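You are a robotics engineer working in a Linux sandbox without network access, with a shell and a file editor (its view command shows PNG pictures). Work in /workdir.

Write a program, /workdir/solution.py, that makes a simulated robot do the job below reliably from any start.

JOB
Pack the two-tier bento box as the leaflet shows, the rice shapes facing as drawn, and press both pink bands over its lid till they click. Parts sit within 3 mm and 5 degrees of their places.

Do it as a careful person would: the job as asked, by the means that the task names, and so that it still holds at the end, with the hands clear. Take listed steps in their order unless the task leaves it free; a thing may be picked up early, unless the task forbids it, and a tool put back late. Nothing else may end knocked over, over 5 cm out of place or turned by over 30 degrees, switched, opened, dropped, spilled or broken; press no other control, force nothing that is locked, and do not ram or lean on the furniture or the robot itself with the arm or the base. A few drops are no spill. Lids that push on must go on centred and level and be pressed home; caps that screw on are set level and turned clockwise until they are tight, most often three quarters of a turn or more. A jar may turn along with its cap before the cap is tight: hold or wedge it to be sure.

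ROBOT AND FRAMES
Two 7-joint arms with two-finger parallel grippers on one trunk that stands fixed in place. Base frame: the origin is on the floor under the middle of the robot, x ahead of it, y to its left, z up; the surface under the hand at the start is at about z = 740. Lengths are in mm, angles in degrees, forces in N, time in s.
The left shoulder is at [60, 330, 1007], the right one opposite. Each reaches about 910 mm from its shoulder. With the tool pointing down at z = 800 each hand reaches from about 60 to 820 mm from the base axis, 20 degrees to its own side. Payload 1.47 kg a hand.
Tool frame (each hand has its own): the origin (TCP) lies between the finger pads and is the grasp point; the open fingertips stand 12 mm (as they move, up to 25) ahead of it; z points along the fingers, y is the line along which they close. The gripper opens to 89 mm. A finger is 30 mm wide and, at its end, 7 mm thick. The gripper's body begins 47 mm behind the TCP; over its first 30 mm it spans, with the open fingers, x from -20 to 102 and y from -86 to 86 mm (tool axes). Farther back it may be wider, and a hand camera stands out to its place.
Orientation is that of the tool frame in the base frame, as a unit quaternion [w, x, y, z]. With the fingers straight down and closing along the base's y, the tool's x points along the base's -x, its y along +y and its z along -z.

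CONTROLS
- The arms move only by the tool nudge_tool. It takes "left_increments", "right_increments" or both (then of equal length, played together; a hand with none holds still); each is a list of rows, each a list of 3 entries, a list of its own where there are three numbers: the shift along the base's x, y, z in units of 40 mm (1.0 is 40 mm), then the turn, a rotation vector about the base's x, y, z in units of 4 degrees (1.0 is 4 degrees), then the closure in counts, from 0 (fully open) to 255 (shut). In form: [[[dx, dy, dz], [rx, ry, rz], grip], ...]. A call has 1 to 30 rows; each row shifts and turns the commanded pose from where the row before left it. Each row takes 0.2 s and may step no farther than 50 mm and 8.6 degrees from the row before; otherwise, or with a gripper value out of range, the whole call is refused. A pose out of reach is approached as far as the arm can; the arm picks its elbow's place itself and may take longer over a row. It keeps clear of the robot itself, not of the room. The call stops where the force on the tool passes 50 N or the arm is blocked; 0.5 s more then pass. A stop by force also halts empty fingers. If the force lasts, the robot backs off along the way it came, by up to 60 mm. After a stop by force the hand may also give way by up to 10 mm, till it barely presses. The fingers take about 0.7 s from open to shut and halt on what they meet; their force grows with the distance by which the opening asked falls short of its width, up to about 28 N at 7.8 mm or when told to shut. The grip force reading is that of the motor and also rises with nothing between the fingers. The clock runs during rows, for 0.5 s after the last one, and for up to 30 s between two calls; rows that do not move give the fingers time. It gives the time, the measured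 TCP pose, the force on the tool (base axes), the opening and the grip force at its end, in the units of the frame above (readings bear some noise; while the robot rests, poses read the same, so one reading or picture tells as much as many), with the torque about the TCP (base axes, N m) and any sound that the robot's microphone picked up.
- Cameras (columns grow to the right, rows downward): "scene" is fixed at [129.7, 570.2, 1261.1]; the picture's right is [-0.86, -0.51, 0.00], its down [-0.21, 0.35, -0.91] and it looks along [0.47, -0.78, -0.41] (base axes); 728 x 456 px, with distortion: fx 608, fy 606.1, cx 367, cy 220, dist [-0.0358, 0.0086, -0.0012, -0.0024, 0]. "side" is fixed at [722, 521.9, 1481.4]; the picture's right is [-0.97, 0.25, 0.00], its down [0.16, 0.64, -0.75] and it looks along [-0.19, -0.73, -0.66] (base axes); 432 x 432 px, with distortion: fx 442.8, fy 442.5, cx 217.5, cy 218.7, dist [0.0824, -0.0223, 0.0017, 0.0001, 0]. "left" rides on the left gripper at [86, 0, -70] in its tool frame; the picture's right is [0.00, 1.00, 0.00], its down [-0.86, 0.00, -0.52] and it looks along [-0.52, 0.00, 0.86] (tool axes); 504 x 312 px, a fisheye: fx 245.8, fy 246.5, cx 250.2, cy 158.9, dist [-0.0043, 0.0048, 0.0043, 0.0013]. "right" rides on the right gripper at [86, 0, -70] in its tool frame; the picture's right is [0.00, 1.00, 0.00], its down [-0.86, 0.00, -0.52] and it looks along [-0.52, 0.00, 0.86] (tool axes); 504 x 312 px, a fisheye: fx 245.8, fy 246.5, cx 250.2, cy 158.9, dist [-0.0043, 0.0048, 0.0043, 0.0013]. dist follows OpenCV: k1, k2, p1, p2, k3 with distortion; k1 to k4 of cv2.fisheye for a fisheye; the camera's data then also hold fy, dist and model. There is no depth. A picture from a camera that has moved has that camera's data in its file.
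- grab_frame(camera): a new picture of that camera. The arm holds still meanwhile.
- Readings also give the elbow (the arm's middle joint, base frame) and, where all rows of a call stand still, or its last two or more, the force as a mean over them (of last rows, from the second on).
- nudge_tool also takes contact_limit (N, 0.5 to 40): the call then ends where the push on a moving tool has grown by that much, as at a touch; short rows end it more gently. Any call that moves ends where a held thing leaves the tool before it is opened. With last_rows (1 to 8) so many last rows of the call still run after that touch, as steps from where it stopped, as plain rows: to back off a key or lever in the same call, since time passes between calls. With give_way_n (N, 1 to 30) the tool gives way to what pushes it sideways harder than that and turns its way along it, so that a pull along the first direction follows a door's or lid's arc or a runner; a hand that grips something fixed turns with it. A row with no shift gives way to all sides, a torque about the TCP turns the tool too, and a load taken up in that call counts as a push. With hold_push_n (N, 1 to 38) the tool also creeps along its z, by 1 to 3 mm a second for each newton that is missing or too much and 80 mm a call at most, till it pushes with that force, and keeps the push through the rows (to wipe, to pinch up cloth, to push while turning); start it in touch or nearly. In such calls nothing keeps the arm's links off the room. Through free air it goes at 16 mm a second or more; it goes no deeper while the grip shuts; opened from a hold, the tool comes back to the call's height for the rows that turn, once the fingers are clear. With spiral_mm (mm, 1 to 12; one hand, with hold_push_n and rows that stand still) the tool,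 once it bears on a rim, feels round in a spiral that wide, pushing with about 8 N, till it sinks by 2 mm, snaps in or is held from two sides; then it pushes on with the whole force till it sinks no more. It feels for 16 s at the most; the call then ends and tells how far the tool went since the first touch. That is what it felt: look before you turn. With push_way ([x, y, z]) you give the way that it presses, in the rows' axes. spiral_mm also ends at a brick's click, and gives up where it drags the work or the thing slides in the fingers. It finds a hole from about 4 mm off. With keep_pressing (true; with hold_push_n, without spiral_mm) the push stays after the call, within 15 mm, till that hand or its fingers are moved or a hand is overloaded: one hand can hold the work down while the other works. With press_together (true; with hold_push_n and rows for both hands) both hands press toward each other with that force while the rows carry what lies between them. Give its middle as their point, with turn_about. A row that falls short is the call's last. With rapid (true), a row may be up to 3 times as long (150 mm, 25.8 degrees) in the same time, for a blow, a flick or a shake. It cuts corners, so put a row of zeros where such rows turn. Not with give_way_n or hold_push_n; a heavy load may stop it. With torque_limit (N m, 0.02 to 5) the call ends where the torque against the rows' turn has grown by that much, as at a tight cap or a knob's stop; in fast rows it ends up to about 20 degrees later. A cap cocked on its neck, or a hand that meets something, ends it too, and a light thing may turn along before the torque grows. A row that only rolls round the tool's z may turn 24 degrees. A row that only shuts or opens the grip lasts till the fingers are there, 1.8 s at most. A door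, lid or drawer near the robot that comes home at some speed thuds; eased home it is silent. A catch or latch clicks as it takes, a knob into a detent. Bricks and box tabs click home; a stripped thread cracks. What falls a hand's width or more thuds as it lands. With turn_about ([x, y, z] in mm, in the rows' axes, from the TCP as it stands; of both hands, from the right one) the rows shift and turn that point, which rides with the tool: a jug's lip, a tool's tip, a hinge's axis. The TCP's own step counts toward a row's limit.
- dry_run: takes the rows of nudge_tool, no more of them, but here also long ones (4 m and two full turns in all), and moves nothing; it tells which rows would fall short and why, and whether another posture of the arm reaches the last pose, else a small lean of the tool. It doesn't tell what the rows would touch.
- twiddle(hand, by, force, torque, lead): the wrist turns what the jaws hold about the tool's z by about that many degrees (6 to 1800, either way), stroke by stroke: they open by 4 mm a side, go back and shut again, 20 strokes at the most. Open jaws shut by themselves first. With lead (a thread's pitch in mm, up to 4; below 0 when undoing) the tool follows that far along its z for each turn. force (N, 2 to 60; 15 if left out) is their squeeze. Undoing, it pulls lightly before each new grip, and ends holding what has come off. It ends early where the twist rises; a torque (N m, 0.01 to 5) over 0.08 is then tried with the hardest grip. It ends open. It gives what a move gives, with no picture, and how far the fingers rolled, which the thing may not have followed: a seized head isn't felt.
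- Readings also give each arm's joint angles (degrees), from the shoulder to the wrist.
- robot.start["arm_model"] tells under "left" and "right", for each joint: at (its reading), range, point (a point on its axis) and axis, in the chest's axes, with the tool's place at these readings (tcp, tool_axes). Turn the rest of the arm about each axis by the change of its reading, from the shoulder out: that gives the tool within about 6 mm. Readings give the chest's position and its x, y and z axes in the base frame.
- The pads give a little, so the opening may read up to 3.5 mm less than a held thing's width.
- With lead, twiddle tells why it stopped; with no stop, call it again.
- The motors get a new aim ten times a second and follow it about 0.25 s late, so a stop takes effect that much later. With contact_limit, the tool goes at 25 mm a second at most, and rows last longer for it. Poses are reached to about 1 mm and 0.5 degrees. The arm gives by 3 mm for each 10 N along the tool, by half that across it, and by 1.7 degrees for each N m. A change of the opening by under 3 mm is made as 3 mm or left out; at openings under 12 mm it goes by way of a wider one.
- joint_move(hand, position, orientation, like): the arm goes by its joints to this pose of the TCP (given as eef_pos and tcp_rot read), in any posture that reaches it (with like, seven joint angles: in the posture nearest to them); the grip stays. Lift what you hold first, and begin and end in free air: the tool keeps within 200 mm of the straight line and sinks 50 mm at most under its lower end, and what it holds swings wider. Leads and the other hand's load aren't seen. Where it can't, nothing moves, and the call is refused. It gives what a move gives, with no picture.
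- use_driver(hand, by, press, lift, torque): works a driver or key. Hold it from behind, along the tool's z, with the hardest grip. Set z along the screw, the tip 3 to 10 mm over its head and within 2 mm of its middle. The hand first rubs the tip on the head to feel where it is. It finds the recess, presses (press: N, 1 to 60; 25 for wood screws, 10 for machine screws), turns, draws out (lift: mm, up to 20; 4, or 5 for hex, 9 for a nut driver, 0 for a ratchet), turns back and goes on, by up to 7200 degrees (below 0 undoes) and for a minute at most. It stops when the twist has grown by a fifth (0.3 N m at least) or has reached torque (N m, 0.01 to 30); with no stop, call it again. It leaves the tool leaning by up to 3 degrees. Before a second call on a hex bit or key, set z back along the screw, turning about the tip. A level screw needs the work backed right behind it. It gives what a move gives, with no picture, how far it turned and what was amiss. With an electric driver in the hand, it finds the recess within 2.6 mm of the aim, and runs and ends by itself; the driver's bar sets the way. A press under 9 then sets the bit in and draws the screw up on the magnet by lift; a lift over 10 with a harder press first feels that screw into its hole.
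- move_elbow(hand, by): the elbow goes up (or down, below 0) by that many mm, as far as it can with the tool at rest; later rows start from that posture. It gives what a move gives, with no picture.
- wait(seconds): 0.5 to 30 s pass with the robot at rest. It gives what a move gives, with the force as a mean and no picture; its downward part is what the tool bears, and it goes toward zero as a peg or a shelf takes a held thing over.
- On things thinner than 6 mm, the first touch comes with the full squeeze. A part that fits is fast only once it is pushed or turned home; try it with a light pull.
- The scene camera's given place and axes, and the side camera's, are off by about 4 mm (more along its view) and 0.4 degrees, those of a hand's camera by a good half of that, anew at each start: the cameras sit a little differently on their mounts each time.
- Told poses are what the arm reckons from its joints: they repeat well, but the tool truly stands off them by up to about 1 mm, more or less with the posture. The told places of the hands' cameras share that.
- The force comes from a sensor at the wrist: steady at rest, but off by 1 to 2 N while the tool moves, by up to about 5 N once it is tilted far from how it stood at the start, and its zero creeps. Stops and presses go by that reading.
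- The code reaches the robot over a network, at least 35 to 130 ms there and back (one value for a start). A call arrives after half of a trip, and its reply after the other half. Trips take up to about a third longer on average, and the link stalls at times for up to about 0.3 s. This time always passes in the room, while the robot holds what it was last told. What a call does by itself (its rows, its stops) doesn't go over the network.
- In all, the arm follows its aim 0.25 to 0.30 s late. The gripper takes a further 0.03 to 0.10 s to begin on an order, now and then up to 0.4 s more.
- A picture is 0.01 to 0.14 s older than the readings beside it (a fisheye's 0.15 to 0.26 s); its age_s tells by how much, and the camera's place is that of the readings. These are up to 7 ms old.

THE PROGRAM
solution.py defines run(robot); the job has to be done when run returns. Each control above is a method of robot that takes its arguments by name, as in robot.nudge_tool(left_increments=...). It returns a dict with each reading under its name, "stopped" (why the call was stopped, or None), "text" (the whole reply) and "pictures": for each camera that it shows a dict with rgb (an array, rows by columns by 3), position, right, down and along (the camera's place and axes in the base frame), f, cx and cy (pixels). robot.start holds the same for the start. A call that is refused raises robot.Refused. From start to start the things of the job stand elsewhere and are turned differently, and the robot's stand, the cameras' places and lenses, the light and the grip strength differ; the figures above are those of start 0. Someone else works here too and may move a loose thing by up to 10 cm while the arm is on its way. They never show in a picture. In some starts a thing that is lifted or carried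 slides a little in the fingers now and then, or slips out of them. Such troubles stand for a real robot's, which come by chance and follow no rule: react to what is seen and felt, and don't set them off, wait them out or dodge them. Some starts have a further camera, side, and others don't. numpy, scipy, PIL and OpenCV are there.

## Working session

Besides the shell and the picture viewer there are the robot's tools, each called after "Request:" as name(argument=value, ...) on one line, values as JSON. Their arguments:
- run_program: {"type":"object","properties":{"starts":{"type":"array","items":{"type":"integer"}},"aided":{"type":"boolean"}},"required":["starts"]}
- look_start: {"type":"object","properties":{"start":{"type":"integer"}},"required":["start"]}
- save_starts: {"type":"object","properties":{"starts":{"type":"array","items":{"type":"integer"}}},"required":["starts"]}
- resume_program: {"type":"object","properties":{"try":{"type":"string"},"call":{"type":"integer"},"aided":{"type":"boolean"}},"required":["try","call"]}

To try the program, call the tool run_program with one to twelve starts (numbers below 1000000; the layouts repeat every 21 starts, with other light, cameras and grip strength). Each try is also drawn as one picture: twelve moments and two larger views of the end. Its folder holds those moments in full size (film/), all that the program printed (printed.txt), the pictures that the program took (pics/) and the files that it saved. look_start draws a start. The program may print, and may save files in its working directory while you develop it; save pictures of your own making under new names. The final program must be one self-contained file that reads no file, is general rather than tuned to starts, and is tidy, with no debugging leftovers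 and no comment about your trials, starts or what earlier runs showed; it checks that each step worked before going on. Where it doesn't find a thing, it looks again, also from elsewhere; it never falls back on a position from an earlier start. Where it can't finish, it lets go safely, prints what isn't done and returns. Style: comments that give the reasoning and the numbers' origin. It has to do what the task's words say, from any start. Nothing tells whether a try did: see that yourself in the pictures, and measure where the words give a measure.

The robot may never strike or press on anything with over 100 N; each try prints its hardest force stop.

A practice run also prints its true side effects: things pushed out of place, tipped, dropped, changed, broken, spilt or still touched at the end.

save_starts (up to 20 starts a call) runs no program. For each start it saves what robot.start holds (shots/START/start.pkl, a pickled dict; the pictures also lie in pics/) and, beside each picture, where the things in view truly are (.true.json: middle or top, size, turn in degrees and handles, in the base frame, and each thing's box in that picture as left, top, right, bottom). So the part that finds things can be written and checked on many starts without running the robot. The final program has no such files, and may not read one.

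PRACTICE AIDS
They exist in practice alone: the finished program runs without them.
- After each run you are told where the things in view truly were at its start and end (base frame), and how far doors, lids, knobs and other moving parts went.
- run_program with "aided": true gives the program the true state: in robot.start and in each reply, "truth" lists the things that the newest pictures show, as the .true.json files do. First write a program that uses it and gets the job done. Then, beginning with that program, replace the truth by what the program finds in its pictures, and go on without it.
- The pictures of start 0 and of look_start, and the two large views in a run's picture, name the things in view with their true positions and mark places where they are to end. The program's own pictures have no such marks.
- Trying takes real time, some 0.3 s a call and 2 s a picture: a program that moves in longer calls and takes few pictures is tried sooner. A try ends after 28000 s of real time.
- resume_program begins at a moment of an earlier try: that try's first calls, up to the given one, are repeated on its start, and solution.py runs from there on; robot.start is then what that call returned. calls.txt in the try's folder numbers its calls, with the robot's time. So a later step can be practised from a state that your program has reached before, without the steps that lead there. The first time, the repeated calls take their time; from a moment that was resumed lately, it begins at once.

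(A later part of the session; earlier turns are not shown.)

```bash
cd /workdir && cat src/f_grasps.py
```

```text
# --------------------------------------------------------------------------------------- grasps

# Openings: on the way in, where the pads touch, as asked for to hold, and to let go. Hard parts
# get the full grip. Food gives by 1 to 2 N a millimetre and dents from 7 N on, so it is squeezed
# by 2 to 3 mm.
Jaws = namedtuple('Jaws', 'wide width grip loose')
# pose: the tool in the thing's frame. packs: whether the thing can be put in its place with it.
Grasp = namedtuple('Grasp', 'pose jaws cost packs')
# The hand stands this far off before it takes a thing and after it has let go.
HOVER = 55.0
# The fingers point down by at least this much: leaning by over 63 degrees, the wrist is among the parts.
STEEPEST = -.45


def grasps(tip, ways, jaws, leans, packs=True, eases=((0, 0),), cost=0.0):
    """Grasps with the fingertips at a point of the thing. Way 0 closes along its y. The hand may
    lean about the closing line, a lean over 0 raising the camera. An ease moves the tips aside
    and up."""
    return [Grasp(shift(*tip) @ turn(z=way) @ shift(z=up) @ turn(y=lean) @ DOWN @ shift(aside, 0, -tip_ahead(jaws.width)),
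                  jaws, cost + (lean / 30) ** 2 + abs(aside) / 7 + up / 4, packs)
            for way in ways for lean in leans for aside, up in eases]


def fetching(tip, ways, jaws, ups=(0, 4, 8), cost=0.0):
    """Grasps for getting a thing out of a tight or far place, onto the open table."""
    return grasps(tip, ways, jaws, (0, -15, 15, -24, 24, -33, 33, -45, 45, 57), False,
                  list(itertools.product((0, -6, 6), ups)), cost)


def laid(side, lying):
    """Grasps that were given for a thing on its side, in the thing's own frame."""
    return [grasp._replace(pose=inverse(side) @ grasp.pose, packs=False) for grasp in lying]


def round_grasps(kind, level, jaws, ups):
    """Fetching grasps for a round part: as it stands, with the tips at a level, and as it lies,
    with the tips 6 mm under its axis."""
    side, = SHAPES[kind].sides
    lying = fetching(carry(side, (level + 4) * UP) - 6 * UP, (90, 270), jaws, (0, 2), cost=1)
    return fetching(level * UP, (0,), jaws, ups) + laid(side, lying)


def rice_grasps(kind):
    """A rice shape is packed with the pads at its front and back. Its sides are nowhere so
    slanted that the pads would slip, so it can be fetched any way round."""
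    shape, result = SHAPES[kind], []
    for way in range(0, shape.repeat, 15):
        points = carry(turn(z=-way), shape.corners)
        low, high = points[:, 1].min(), points[:, 1].max()
        # Along the pads, the contacts are where the two outermost parts face each other.
        ends = [points[np.abs(points[:, 1] - end) < .3, 0].mean() for end in (low, high)]
        tip = carry(turn(z=way), np.array([np.mean(ends), (low + high) / 2, 10]))
        jaws = Jaws(*high - low + np.array([13, 0, -2.2, 6.4]))
        result += fetching(tip, (way,), jaws, cost=abs(ends[0] - ends[1]) / 15)
        if way == 0:
            result += grasps(tip, (0, 180), jaws, (0, -15, 15))
    return result


def lying_grasps(kind):
    """Grasps from above for a slice that lies where the hand cannot lean: by its flat faces, and
    by its widest part if it is a rice shape."""
    shape, result = SHAPES[kind], []
    for side, way in itertools.product(shape.sides, (0, 90) if shape.repeat else (0,)):
        points = carry(turn(z=-way) @ side, shape.corners)
        low, high = points[:, 1].min(), points[:, 1].max()
        level = min(points[np.abs(points[:, 1] - end) < .3, 2].mean() for end in (low, high))
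        tip = carry(turn(z=way), np.array([points[:, 0].mean(), (low + high) / 2, level - 4]))
        jaws = Jaws(*high - low + np.array([13, 0, -2.2, 6.4]))
        result += laid(side, fetching(tip, (way, way + 180), jaws, (0, 3) if way else (0, 5, 10), cost=2))
    return result


def upturned(kind, standing):
    """A part's fetching grasps, for when it is upside down."""
    return laid(SHAPES[kind].upside_down, [grasp for grasp in standing if not grasp.packs])


def wall_grasps(rim):
    """The box or the tier is pinched by the middle of a wall, 15 mm deep."""
    jaws, leans = Jaws(22, 4, 0, 14), (0, -15, 15, -25, 25)
    return (grasps((0, 46, rim - 15), (0, 180), jaws, leans)
            + grasps((85, 0, rim - 15), (90, 270), jaws, leans, cost=.5))


def flat_grasps(level, way, jaws, leans):
    """Grasps of a divider that lies flat, with the fingers' lower corners so far from its foot."""
    corners = [carry(turn(z=way) @ turn(y=lean), np.array([15.5, 0, 0])) for lean in leans]
    return [grasp for lean, corner in zip(leans, corners)
            for grasp in laid(FLAT, grasps((level, 0, -2) - corner, (way,), jaws, (lean,)))]


def ball_grasps(chord, width):
    """Only when a ball is held above its middle do the fingers fit into the tier."""
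    return (grasps((0, 0, 16.5), (0,), Jaws(38, width - 2, chord, chord + 3.2), (0,))
            + fetching((0, 0, 8), (0,), Jaws(38, width, width - 2.5, 34), (0, 2)))


GRASPS = {
    'box': wall_grasps(45),
    'tier': wall_grasps(51),
    'lid': grasps((0, 0, 25), (90,), Jaws(66, 48, 0, 58), (0, -15, 15, -25, 25, -35, 35))
    + grasps((0, 0, 25), (0,), Jaws(32, 14, 0, 24), (0, -15, 15, -25, 25)),
    # The tips must not stand out under the band's 8 mm bar, or they would land on the lid. One
    # that lies is taken by a leg, so far from the bar that the leaning finger passes over it.
    'band': grasps((0, 0, 95), (90,), Jaws(40, 22, 0, 28), (0,))
    + fetching((0, 0, 90), (90,), Jaws(40, 22, 0, 32), (0,))
    + [grasp for y in (-51, 51)
       for grasp in laid(FLAT, grasps((56, y, 3), (0, 180), Jaws(24, 4, 0, 16), (0, 20, -33, 33, 42)))],
    # A divider that lies flat is taken by its ends, with the fingers' corners down on the table,
    # and stood up by leaning the hand over. Taken by its long edges, it can only be laid elsewhere.
    'divider': grasps((0, 0, 22), (90,), Jaws(17, 4, 0, 12), (0, -15, 15, -25, 25, -45, 45), eases=((0, 0), (0, 3)))
    + flat_grasps(25, 0, Jaws(OPEN, 87, 0, OPEN), (52, 56))
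    + flat_grasps(16.5, 90, Jaws(45, 33, 0, 42), (0, 20, 45)),
    'heart': rice_grasps('heart'),
    'triangle': rice_grasps('triangle'),
    # There is no room for fingers beside a cup in the tier, so it is packed from within: the
    # leaning fingers dip one corner in and spread.
    'cup': grasps((0, 0, 14), (0,), Jaws(14, 21.5, 24, 14), (36, 49), eases=((15, 0),), cost=-3)
    + round_grasps('cup', 11, Jaws(52, 39, 37.5, 47), (0, 3)),
    'roll': grasps((0, 0, 19.5), (0,), Jaws(47, 35.3, 33, 37.5), (0,))
    + round_grasps('roll', 11, Jaws(47, 35.3, 33, 42), (0, 4, 8)),
    'pot': grasps((0, 0, 21), (0,), Jaws(42, 29.4, 27.5, 32), (0,))
    + round_grasps('pot', 16, Jaws(42, 29.4, 27.5, 36), (0, 4)),
    'fish cake': grasps((0, 0, 13), (0,), Jaws(46, 33.8, 31, 36), (0,))
    + round_grasps('fish cake', 8, Jaws(46, 33.8, 31, 41), (0, 3, 6)),
    'tomato': ball_grasps(21, 25.8),
    'meatball': ball_grasps(21.6, 26.4),
}
GRASPS.update({kind: GRASPS[kind] + upturned(kind, GRASPS[kind]) + lying_grasps(kind) for kind in SLICES})
GRASPS['cup'] += upturned('cup', fetching(11.5 * UP, (90, 270), Jaws(52, 34.5, 32.5, 46), (0,)))
GRASPS['pot'] += upturned('pot', fetching(18 * UP, (90, 270), Jaws(42, 26, 22.5, 36), (0, 4)))

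# What the leaflet shows, in its order. Places are in the holder's frame: x along it to the
# right, y to the back. The tier's compartments are too narrow for the fingers' outer bosses, so
# some food is let go from a small drop, or tilted with its inner edge down and the hand leaning
# away from the wall. A tilted part slides inward as it rights itself, so it is let go farther out.
# A cup follows the leaning fingers a little as they leave it.
Step = namedtuple('Step', 'kind holder place drop tilt aside', defaults=(1.0, 0, (0, 0)))
STEPS = [
    Step('divider', 'box', (-28.3, 0, 4), 0), Step('divider', 'box', (28.3, 0, 4), 0),
    Step('heart', 'box', (-57, 0, 4)), Step('triangle', 'box', (0, 0, 4)), Step('heart', 'box', (57, 0, 4)),
    Step('tier', 'box', (0, 0, 39), 0),
    Step('divider', 'tier', (-28.3, 0, 10), 0), Step('divider', 'tier', (28.3, 0, 10), 0),
    Step('cup', 'tier', (-57, 21.5, 10), aside=(-.7, .5)), Step('cup', 'tier', (-57, -21.5, 10), aside=(-.7, -.5)),
    Step('meatball', 'tier', (-56.7, 21.5, 11.5), 3.5), Step('tomato', 'tier', (-56.7, -21.5, 11.5), 3.5),
    Step('roll', 'tier', (0, 21.5, 10), 7.5), Step('roll', 'tier', (0, -21.5, 10), 7.5),
    Step('fish cake', 'tier', (57, -21, 10), 1, 20, (0, -2.7)), Step('pot', 'tier', (57, 21, 10), 3.5, 13, (0, .8)),
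    Step('lid', 'tier', (0, 0, 45), 0),
    Step('band', 'lid', (-55.3, 0, -74), 0), Step('band', 'lid', (55.3, 0, -74), 0),
]
TIER, = (step for step in STEPS if step.kind == 'tier')
CUP_OF = {step: STEPS[i - 2] for i, step in enumerate(STEPS) if step.kind in BALLS}
# Points on top of the hard parts at which the fingertips feel whether they are down.
FEEL = {'divider': [(0, -18, 33), (0, 18, 33)], 'tier': [(-72, -46, 51), (72, 46, 51)],
        'lid': [(-68, -32, 15), (68, 32, 15)], 'band': [(0, 0, 100)]}
# Ways of setting the shut fingertips on a point; only for want of room do they stand aside.
TOUCHES = [touch for aside in (0, -7, 7) for touch in
           grasps((0, 0, 0), range(0, 360, 90), Jaws(0, 0, 0, 0), (0,), eases=((aside, 0),), cost=abs(aside))]
# A ball would roll under them, so its top is wedged between the two, one behind the other along x.
WEDGES = [wedge for gap in (18, 15) for wedge in
          grasps((0, 0, (13 ** 2 - gap ** 2 / 4) ** .5 - 13), (90, 270), Jaws(*[gap] * 4), (0,), cost=-gap)]


def releases(step):
    """The poses, in the holder's frame, at which a step's part may be let go."""
    x, y, z = step.place
    shape = SHAPES[step.kind]
    inner_edge = (x, y - np.sign(y) * shape.radius, z)
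    pose = about(inner_edge, turn(x=np.sign(y) * step.tilt)) @ shift(x, y, z)
    pose = shift(*step.aside, step.drop) @ pose
    return [pose @ turn(z=yaw) for yaw in range(0, 360, shape.repeat or (180 if step.tilt else 90))]


def difficulty(hand, tool, opening, closed, thing, tight):
    """What speaks against a hand coming in to a pose and closing there. The boxes round the hand are a little
    generous, so a gap of just under nothing may do, but under the tight one it costs much."""
    if tool[2, 2] > STEEPEST:
        return np.inf
    gap = 8.0
    for by, width in (0, opening), (0, closed), (12, opening), (30, opening), (HOVER, opening):
        gap = min(gap, hand.gap(backed_off(tool, by), width, thing, gap))
        if gap < -.7:
            return np.inf
    hemmed = all(any(hand.gap(shift(*by * way) @ backed_off(tool, HOVER), opening, thing, 8) < 8 for by in (35, 70))
                 for way in (UP, -tool[:3, 2]))
    low = hand.posture(tool)
    high = low and hand.posture(backed_off(tool, HOVER), low[0])
    cost = (8 - gap) / 4 + 3 * max(tight - gap, 0) + 3 * hemmed + tilt_of(tool @ DOWN) / 40
    return low[1] + cost if high else np.inf


class Carry:
    """How a hand takes a thing and where it lets it go. held: the thing in the tool's frame.
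    choice: which of the goals it goes to. goal: the thing's pose on release, which may differ from
    that by a symmetry. If it is packed: the step, and release, the goal in the holder's frame."""

    def __init__(self, hand, thing, jaws, held=None, choice=None, goal=None):
        self.hand, self.thing, self.jaws, self.held, self.choice, self.goal = hand, thing, jaws, held, choice, goal
        self.step = self.release = None
        # Where the thing came from, and how often it was offered to its place.
        self.origin, self.offers = None, 0


def plan_carry(hands, thing, goals, packing):
    """The easiest Carry to one of the goals, or None. hands and goals come with a cost each. A
    grip like one that has failed before costs more. For what has fallen into a tight place,
    the jaws may come in with only 2.5 mm to spare on each side."""
    best, lowest = None, np.inf
    usable = [grasp for grasp in GRASPS[thing.kind] if grasp.packs == packing or not (packing or thing.kind in FOOD)]
    usable += [grasp._replace(jaws=grasp.jaws._replace(wide=grasp.jaws.width + 5), cost=grasp.cost + 4)
               for grasp in usable if thing.fallen and grasp.jaws.wide > grasp.jaws.width]
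    ups, extras = np.array([goal[2] for goal, _ in goals]), np.array([extra for _, extra in goals], float)
    for grasp, (hand, cost) in itertools.product(sorted(usable, key=lambda grasp: grasp.cost), hands):
        cost, choices = cost + grasp.cost, np.flatnonzero(ups @ grasp.pose[:, 2] < STEEPEST)
        if cost + extras[choices].min(initial=np.inf) + 1 >= lowest:
            continue
        helds = [inverse(symmetry @ grasp.pose) for symmetry in thing.shape.symmetries]
        takes = [difficulty(hand, thing.pose @ inverse(held), *grasp.jaws[:2], thing, 2)
                 + 2 * sum(tried.hand is hand and np.abs(tried.held - held)[:3, :3].max() < .3 for tried in thing.tried)
                 for held in helds]
        cost, held, widest = cost + min(takes), helds[np.argmin(takes)], max(grasp.jaws.grip, grasp.jaws.loose)
        for choice in choices:
            tool, total = goals[choice][0] @ grasp.pose, cost + extras[choice]
            if total + tilt_of(tool @ DOWN) / 40 < lowest:
                total += difficulty(hand, tool, widest, grasp.jaws.width, thing, 0 if packing else 2)
                if total < lowest:
                    best, lowest = Carry(hand, thing, grasp.jaws, held, choice, tool @ held), total
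    return best
```

```bash
cd /workdir && cat src/e_arm.py
```

```text
# ----------------------------------------------------------------------------------------- arms
# Links and joint ranges as robot.start['arm_model'] gives them. The left arm counts every other
# joint the other way round. The ranges keep 10 degrees in hand for corrections. The shoulder is
# not turned backward, toward the trunk, and the wrist is not bent backward, since joint_move will
# not take a load through the straight wrist.

SHOULDER = {'left': np.array([60., 330, 1007]), 'right': np.array([60., -330, 1007])}
SENSE = {'left': np.array([-1., 1, -1, 1, -1, 1, -1]), 'right': np.ones(7)}
UPPER_ARM, FOREARM, WRIST = np.array([52.5, 0, 293]), np.array([-77.5, 0, 342.5]), np.array([-76, 0, 246.8])
LOWEST = np.array([-100, -106, -165, 7, -165, 3, -165])
HIGHEST = np.array([100, 108, 165, 171, 165, 168, 165])
HALF_TURN = np.diag([-1., -1, 1])
# Balls of these radii cover the arm as the other hand's camera shows it. Six lie along the forearm,
# which bulges outward toward the wrist. Three cover the elbow's housing, which stands out by 108 mm;
# their centres are in the forearm's frame. The last three are the hand's, in the tool frame.
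RADII = np.array([80, 80, 80, 72, 68, 68, 58, 58, 58, 70, 85, 70])
BULGES = (0, 0, 8, 16, 24, 24)
HOUSING_BALLS = np.array([(0, -70, 0), (-39, -70, 35), (-77.5, -70, 70)])
HAND_BALLS = np.array([(0, 0, -170), (30, 0, -90), (0, 0, -30)])
# A resting hand is out of the other's way and clear of everything.
REST = {'left': shift(320, 380, 1000) @ turn(z=270) @ DOWN, 'right': shift(320, -300, 1000) @ turn(z=270) @ DOWN}


def round_z(angles):
    c, s, o = np.cos(angles), np.sin(angles), np.zeros_like(angles)
    return np.stack([c, -s, o, s, c, o, o, o, o + 1], -1).reshape(-1, 3, 3)


def round_y(angles):
    c, s, o = np.cos(angles), np.sin(angles), np.zeros_like(angles)
    return np.stack([c, o, s, o, o + 1, o, -s, o, c], -1).reshape(-1, 3, 3)


def forward(side, joints):
    """For rows of joint angles: the tool's poses, and the centres of balls that cover the arm."""
    q = np.radians(np.atleast_2d(joints) * SENSE[side]).T
    upper = round_z(q[0]) @ round_y(q[1]) @ round_z(q[2])
    fore = upper @ round_y(q[3])
    flange = fore @ round_z(q[4]) @ round_y(q[5])
    outward = -SENSE[side][0] * flange[:, :, 1]
    elbow = SHOULDER[side] + upper @ UPPER_ARM
    wrist = elbow + fore @ FOREARM
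    tools = np.tile(np.eye(4), (len(wrist), 1, 1))
    tools[:, :3, :3], tools[:, :3, 3] = flange @ round_z(q[6]) @ HALF_TURN, wrist + flange @ WRIST
    balls = [elbow + (wrist - elbow) * k / 5 + bulge * outward for k, bulge in enumerate(BULGES)]
    balls += [elbow + fore @ centre for centre in HOUSING_BALLS * (1, SENSE[side][0], 1)]
    return tools, np.stack(balls + [tools[:, :3] @ (*centre, 1) for centre in HAND_BALLS], 1)


def postures(side, tool):
    """Joint angles that reach a pose, and how awkward each set is. With the last joint chosen,
    the wrist's place is known and the other six follow in closed form."""
    q7 = np.radians(np.tile(np.arange(-165, 165.1, 1.5), 2))
    flange = tool[:3, :3] @ HALF_TURN @ round_z(-q7)
    reach = tool[:3, 3] - flange @ WRIST - SHOULDER[side]
    a, b = np.linalg.norm(UPPER_ARM), np.linalg.norm(FOREARM)
    bend = ((reach ** 2).sum(1) - a * a - b * b) / (2 * a * b)
    q4 = np.arctan2(*UPPER_ARM[::2]) - np.arctan2(*FOREARM[::2]) + np.arccos(np.clip(bend, -1, 1))
    in_fore, in_flange = round_y(-q4) @ UPPER_ARM + FOREARM, np.einsum('nji,nj->ni', flange, reach)
    pitch = in_fore[:, 2] / np.hypot(in_flange[:, 0], in_flange[:, 2])
    q6 = np.arctan2(-in_flange[:, 0], in_flange[:, 2])
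    q6 += np.repeat([1, -1], len(q7) // 2) * np.arccos(np.clip(pitch, -1, 1))
    rolled = flange @ round_y(-q6)
    across = np.einsum('nji,nj->ni', rolled, reach) * np.sign(in_fore[:, :1])
    q5 = np.arctan2(-across[:, 1], across[:, 0])
    upper = rolled @ round_z(-q5) @ round_y(-q4)
    ahead = np.where((upper[:, :2, 2] * reach[:, :2]).sum(1) >= 0, 1, -1)
    q1, q3 = np.arctan2(*(ahead * upper[:, 1::-1, 2].T)), np.arctan2(ahead * upper[:, 2, 1], -ahead * upper[:, 2, 0])
    joints = np.degrees([q1, ahead * np.arccos(np.clip(upper[:, 2, 2], -1, 1)), q3, q4, q5, q6, q7]).T
    joints[:, 5] = wrap(joints[:, 5] - 45) + 45
    spare = np.minimum(joints - LOWEST, HIGHEST - joints).min(1)
    # Left to itself the arm carries its elbow high over the line from shoulder to wrist. A
    # nearly straight arm is soft and slow to follow.
    elbow = upper @ UPPER_ARM
    level = unit(np.cross(reach, UP))
    aside, over = np.abs((elbow * level).sum(1)), (elbow * unit(np.cross(level, reach))).sum(1)
    awkward = (aside + .5 * (298 - elbow[:, 2]) + 4 * np.maximum(20 - spare, 0) + 1500 * np.maximum(bend - .8, 0))
    good = (np.abs(bend) < .97) & (np.abs(pitch) < 1.0005) & (spare >= 0) & (over > .6 * aside)
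    return joints[good] * SENSE[side], awkward[good] / 100


# Counts of the gripper and the openings that they give.
COUNTS = ((252, 0), (230, 7.9), (200, 18.7), (170, 30), (150, 36.7), (130, 43.9), (100, 54), (50, 72), (0, 88.8))
OPEN = 88.8
# Free travel keeps this far from everything.
MARGIN = 14.0
# Lengths of rows. What slips out flies on at the hand's speed, so a load only goes 60 mm a second.
BRISK, LADEN = 25.0, 12.0
# A load stays 100 mm behind the table's front edge where it can, so that it would not roll off.
FRONT = 320.0


def backed_off(tool, by):
    """The tool drawn back as steeply as it can without its pads touching what is between them."""
    return shift(*by * unit(UP - tool[:3, 1] * tool[2, 1])) @ tool


class Hand:
    def __init__(self, side, robot, world):
        self.side, self.robot, self.world = side, robot, world
        self.other = None
        self.read(robot.start)
        # The pose and the grip that the arm was last told.
        self.aim, self.grip = self.tool, 0
        self.mount, self.white = MOUNT, np.ones(3)
        # The thing in the jaws, its pose in the tool frame, and the opening at which it was gripped.
        self.load = self.held = self.gripped = None
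        # Whether it is held from within, and whether a catch was heard since it was gripped.
        self.spreads = self.clicked = False
        self.lens = robot.start['pictures'][side]
        # Postures to which joint_move found no way.
        self.refused = np.zeros((0, 7))
        self.settle()

    def read(self, reply):
        w, *xyz = reply[f'{self.side}_tcp_rot']
        self.tool = shift(*reply[f'{self.side}_eef_pos'])
        self.tool[:3, :3] = Rotation.from_quat([*xyz, w]).as_matrix()
        self.joints = np.array(reply[f'{self.side}_joint angles'], float)
        self.opening, self.squeeze = reply[f'{self.side}_grip_width'], reply[f'{self.side}_grasp_force']
        self.force = np.array(reply[f'{self.side}_wrist_force'], float)

    def call(self, control, **arguments):
        try:
            reply = getattr(self.robot, control)(**arguments)
        except self.robot.Refused as refusal:
            raise Setback(f'{control} was refused: {refusal}') from refusal
        self.read(reply)
        self.other.read(reply)
        self.clicked |= any(sound in str(reply.get('heard')) for sound in ('snap', 'click'))
        if self.load:
            self.load.pose = self.tool @ self.held
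            if 'left the tool' in (reply['stopped'] or ''):
                self.load.traces.insert(0, self.load.pose)
        return reply

    def nudge(self, steps, **options):
        """Plays (shift, rotation vector) pairs as rows. Returns why it stopped short, if it did."""
        rows = [[(way / 40).tolist(), (spin / 4).tolist(), self.grip] for way, spin in steps]
        return self.call('nudge_tool', **{f'{self.side}_increments': rows}, **options)['stopped']

    def open(self, width):
        counts, widths = zip(*COUNTS)
        grip = round(np.interp(width, widths, counts)) if width else 255
        if grip != self.grip:
            self.grip = grip
            self.nudge(np.zeros((1, 2, 3)))

    def move(self, goal, step, **options):
        """Goes straight to a pose in rows of so many mm. Returns why it stopped short, if it did.
        Rows add up on the pose last told, so that is what they are reckoned from."""
        start, way, spin = self.aim, (goal - self.aim)[:3, 3], rotation_between(self.aim, goal)
        rows = int(max(np.linalg.norm(way) / step, np.linalg.norm(spin) / 5)) + 1
        self.aim = goal
        for done in range(0, rows, 30):
            stopped = self.nudge([(way / rows, spin / rows)] * min(30, rows - done), **options)
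            if stopped:
                part = (self.tool - start)[:3, 3] @ way / max(way @ way, 1e-9)
                self.aim = about(start[:3, 3], turn(*spin * np.clip(part, 0, 1))) @ start
                self.aim = shift(*way * part) @ self.aim if "row's line" in stopped else self.tool
                return stopped
        return None

    def go(self, goal, step=None):
        """A straight move that has to arrive."""
        stopped = self.move(goal, step or (LADEN if self.load else BRISK))
        if stopped or distance(self.tool, goal) > 6:
            raise Setback(f'the {self.side} hand did not get there ({stopped})')

    def frame(self):
        """A picture is up to 0.26 s older than its readings, so the arm rests first."""
        self.call('wait', seconds=.5)
        frame = self.robot.grab_frame(camera=self.side)['pictures'][self.side]
        return dict(frame, tool=self.tool, opening=self.opening)

    def look(self):
        return Picture(self.frame(), self.mount, self.white)

    def set_jaws(self, width):
        """Sets the empty jaws, after backing off from anything that they might close or open on."""
        widths, tools = np.linspace(self.opening, width, 6), [self.aim]
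        tools += itertools.takewhile(self.is_near, [backed_off(self.aim, by) for by in (15, 30, 45)])
        best = max(tools, key=lambda tool: min(self.gap(tool, opening, limit=6) for opening in widths))
        if best is not self.aim:
            self.go(best)
        self.open(width)

    def shut(self, width):
        """The gripper may begin half a second late."""
        self.open(width)
        self.call('wait', seconds=.5)

    def grasp(self, thing, jaws, held):
        self.shut(jaws.grip)
        # Spreading fingers feel nothing.
        spreads = self.spreads = jaws.grip > jaws.width
        for tighter in (.7, 1.4):
            # A ball that is held above its middle would pop out of a tighter grip, so it is taken a
            # little lower instead. One that rests on its side is taller, and is taken higher up: with
            # the jaws over 26 mm wide to let it go, the fingers would jam in the tier and lift it.
            too_low = thing.kind in BALLS and jaws.loose < 26 < self.opening + 2.6
            if spreads or self.squeeze > 1.2 and not too_low:
                break
            # The gripper makes no change of under 3 mm.
            self.open(self.opening + 4)
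            if thing.kind in BALLS:
                self.go(backed_off(self.aim, 1.3 if too_low else -1))
            self.shut(jaws.grip - tighter * (thing.kind not in BALLS))
        if abs(self.opening - jaws.width) > min(4.5, jaws.width / 2) or (self.squeeze < .3 and not spreads):
            self.open(jaws.wide)
            raise Setback(f'the jaws missed the {thing.kind}')
        # The pads centre the thing and turn it square to them; along them it stays where it stood.
        x, _, z = carry(inverse(self.tool), thing.middle) - carry(held, thing.shape.middle)
        self.load, self.held, thing.traces = thing, shift(x, 0, z) @ held, [thing.pose]
        self.gripped, self.clicked = self.opening, False

    def lost_load(self):
        """Without a hard part the jaws shut. Without food they close a little and stop squeezing.
        Spreading fingers tell nothing, so there the robot's own notice has to do."""
        if self.spreads:
            return len(self.load.traces) > 1
        closed_by = self.gripped - self.opening
        return closed_by > min(6, self.gripped / 2) or closed_by > .4 and self.squeeze < .5

    def release(self, width):
        """The gripper may leave out a change of under 3 mm, and would then keep its hold."""
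        self.load = None
        for wider in width, self.gripped + 2.3, self.gripped + 3.3:
            self.shut(wider)
            if abs(self.opening - self.gripped) > 1.2:
                break

    def press(self):
        """Presses down by about 3 N more with each step until something clicks, eases off again
        and returns whether it did. Under load the arm sags outward by a third of the way that it
        is told down, so each step makes up for that and steers back over the spot."""
        start, spot, self.clicked = self.aim, self.tool[:2, 3], False
        inward = unit(SHOULDER[self.side][:2] - spot)
        for _ in range(20):
            way = np.r_[.8 * inward + .6 * (spot - self.tool[:2, 3]) + .1 * self.force[:2], -2.5]
            self.aim = shift(*way) @ self.aim
            self.nudge([(way, np.zeros(3))])
            # Catches take up to about 35 N.
            if self.clicked or self.force[2] > 41:
                break
        self.move(start, 5)
        return self.clicked

    def settle(self):
        """Notes where the arm stands, for the other one to keep clear of."""
        self.idle = forward(self.side, self.joints)[1][0]

    def park(self):
        if distance(self.tool, REST[self.side]) > 5:
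            self.travel(REST[self.side])
            self.settle()

    def arm_gap(self, balls):
        """For each row of balls, how far the forearm stays from the room and the things, and all
        from the other arm."""
        apart = np.linalg.norm(balls[:, :, None] - self.other.idle, axis=-1) - RADII - RADII[:, None] - 10
        forearm = balls[:, :-3]
        gaps, lowest = self.world.room_gap(forearm), forearm[..., 2].min(initial=np.inf) - RADII[0]
        for thing in self.world.things[1:]:
            _, low, high = thing.skin
            if high[2] > lowest - 30 and thing is not self.load:
                gaps = np.minimum(gaps, np.linalg.norm(forearm - np.clip(forearm, low, high), axis=-1))
        return np.minimum((gaps - RADII[:-3]).min(1), apart.min((1, 2)))

    def gap(self, tool, opening=None, ignore=None, limit=MARGIN):
        """How far the hand, with what it holds, stays from everything at a pose."""
        boxes = hand_boxes(round(self.opening if opening is None else opening, 1))
        gap = self.world.gap(tool, boxes, (ignore, self.load), limit)
        if self.load and ignore is not self.load:
            carried = self.load, *self.load.contents.values()
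            gap = min(gap, self.world.gap(tool @ self.held, self.load.shape.bounds, carried, limit))
        return gap

    def shunned(self, joints):
        return (np.abs(joints[:, None] - self.refused).max(2) < 10).any(1)

    def posture(self, tool, like=None):
        """The best joint angles for a pose and their cost, or None. If angles to be like are
        given, that counts for more than ease."""
        joints, cost = postures(self.side, tool)
        if len(joints):
            change = np.abs(joints - (self.joints if like is None else like)).max(1)
            cost = cost + change / (300 if like is None else 15)
            gaps = self.arm_gap(forward(self.side, joints)[1])
            cost = np.where((gaps > 5) & ~self.shunned(joints), cost + np.maximum(30 - gaps, 0) / 15, np.inf)
            if cost.min() < np.inf:
                return joints[cost.argmin()], cost.min()
        return None

    def is_near(self, tool):
        """Whether the arm gets to a pose in much the posture that it has, with room to spare."""
        joints, _ = postures(self.side, tool)
        now, then = forward(self.side, self.joints)[1], forward(self.side, joints)[1]
        # With the upper arm upright, its joints' angles say little; the elbow's place stands for them.
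        alike = (np.abs(joints - self.joints)[:, 3:].max(1) < 25) & (np.linalg.norm(then - now, axis=2)[:, 0] < 130)
        return alike.any() and np.median(self.arm_gap(then[alike])) > min(self.arm_gap(now)[0] - 3, 5)

    def waypoints(self, start, end):
        """Cuts a move of the joints into pieces so short that the arm can take no other way."""
        longest = np.array([45, 45, 45, 45, 60, 60, 150]) * (.6 if self.load else 1)
        return np.linspace(start, end, int(max(np.abs(end - start) / longest)) + 2)[1:]

    def way_is_clear(self, start, end, margin, slack):
        """Checks a straight way between two postures. slack: (place, gap) pairs of the journey's
        ends, which may lie closer to things than the margin."""
        if self.shunned(self.waypoints(start, end)).any():
            return False
        rough = forward(self.side, np.linspace(start, end, 9))[0]
        swept = np.abs(np.diff(rough[:, :3] @ (110, 80, 0, 1), axis=0)).sum() + np.abs(end - start).max()
        tools, balls = forward(self.side, np.linspace(start, end, int(swept / 16) + 3))
        # An arm that starts too near to something may leave, but not come nearer.
        gaps = self.arm_gap(balls)
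        if gaps.min() < min(gaps[0] - 3, 0):
            return False
        for tool in tools:
            need = min([margin] + [gap - 1.5 + .15 * np.linalg.norm(tool[:2, 3] - place) for place, gap in slack])
            if self.gap(tool) < need - .01:
                return False
        return True

    def detours(self, start, end):
        """Postures to both sides of the straight way between two, at their height and a little over it."""
        between = np.linspace(start, end, 4)
        tools, found = forward(self.side, between)[0], []
        line = np.linspace(tools[0, :3, 3], tools[-1, :3, 3], 4)
        line[:, 2], across = line[:, 2].max(), unit(np.cross(line[-1] - line[0], UP))
        ways = (0, 20), (0, 70), (-100, 5), (100, 5), (-190, 15), (190, 15)
        for i, (aside, up) in itertools.product(range(4), ways):
            via = shift(*line[i] + aside * across + up * UP - tools[i, :3, 3]) @ tools[i]
            found.append(via[0, 3] > FRONT and self.gap(via) >= MARGIN and self.posture(via, between[i]))
        return [posture[0] for posture in found if posture]

    def route(self, goal, like=None, margin=MARGIN):
        """Postures that lead to a pose, or None. joint_move heeds no obstacle, so each leg is checked
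        here; legs are only checked once they are part of the shortest way that is left."""
        last = self.posture(goal, like)
        if last is None:
            return None
        nodes = [self.joints, last[0]]
        for tool, joints in ((self.tool, self.joints), (goal, last[0])):
            # Ways out: up, back, from under the sill, and to the open air where the wrist can turn over.
            level, aloft = turn(z=yaw_of(tool @ DOWN)) @ DOWN, np.array([450, SHOULDER[self.side][1] * .4, 1020])
            ways = ((0, 0, 60), -90 * tool[:3, 2], (-30, 30, 150), (0, 70, 5), (0, 150, 20), (0, 90, 70),
                    aloft - tool[:3, 3])
            vias = [shift(*way) @ tool for way in ways]
            vias += [shift(*tool[:2, 3] * .85, 1000) @ level, shift(*aloft) @ level]
            nodes += [found[0] for found in (self.posture(via, joints) for via in vias) if found]
        if self.load:
            nodes += self.detours(*nodes[:2])
        nodes = np.array(nodes)
        slack = [(tool[:2, 3], self.gap(tool)) for tool in (self.tool, goal)]
        cost = (np.abs(nodes[:, None] - nodes) * (1, 1, 1, 1, .6, .6, .4)).max(2) + 15
        if self.load:
            # What falls from high up turns over or rolls far, so a load goes round things rather than over.
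            heights = forward(self.side, nodes)[0][:, 2, 3]
            cost += 3 * np.maximum(heights - heights[:2].max() - 15, 0)
        clear = set()
        while True:
            before = dijkstra(cost, indices=0, return_predecessors=True)[1]
            if before[1] < 0:
                return None
            path = [1]
            while path[0]:
                path.insert(0, before[path[0]])
            for leg in zip(path, path[1:]):
                if leg not in clear and not self.way_is_clear(*nodes[list(leg)], margin, slack):
                    cost[leg] = np.inf
                    break
                clear.add(leg)
            else:
                return list(nodes[path])

    def travel(self, goal, then=None):
        """Goes to a pose by the joints, and by another way if joint_move refuses one. It arrives
        in a posture that also suits the pose to which it will then move straight."""
        found = None if then is None else self.posture(then)
        like = found and found[0]
        for _ in range(4):
            path = self.route(goal, like) or self.route(goal, like, MARGIN / 3)
            if not path:
                break
            if all(self.swing(joints, goal if np.array_equal(joints, path[-1]) else forward(self.side, joints)[0][0])
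                   for leg in zip(path, path[1:]) for joints in self.waypoints(*leg)):
                return
        raise Setback(f'the {self.side} arm has no free way')

    def glide(self, joints):
        """Takes the tool, in slow rows, along the way that it would go by the joints."""
        tools = forward(self.side, np.linspace(self.joints, joints, 9))[0]
        rows = int(8 * max(max(distance(a, b) / LADEN, np.linalg.norm(rotation_between(a, b)) / 6)
                           for a, b in zip(tools, tools[1:]))) + 1
        tools = [self.aim, *forward(self.side, np.linspace(self.joints, joints, rows + 1)[1:])[0]]
        steps = [((b - a)[:3, 3], rotation_between(a, b)) for a, b in zip(tools, tools[1:])]
        for done in range(0, rows, 30):
            if stopped := self.nudge(steps[done:done + 30]):
                raise Setback(f'the {self.side} arm stopped on its way ({stopped})')
        self.aim = tools[-1]

    def swing(self, joints, tool):
        """Returns whether joint_move took the order. It is too quick for a load, so then it only
        sets the elbow right."""
        if self.load:
            self.glide(joints)
        x, y, z, w = Rotation.from_matrix(tool[:3, :3]).as_quat().tolist()
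        try:
            stopped = self.call('joint_move', hand=self.side, position=tool[:3, 3].tolist(),
                                orientation=[w, x, y, z], like=joints.tolist())['stopped']
        except Setback:
            self.refused = np.vstack([self.refused, joints])
            return False
        self.aim = self.tool if stopped else tool
        if stopped:
            raise Setback(f'the {self.side} arm stopped on its way ({stopped})')
        return True
```

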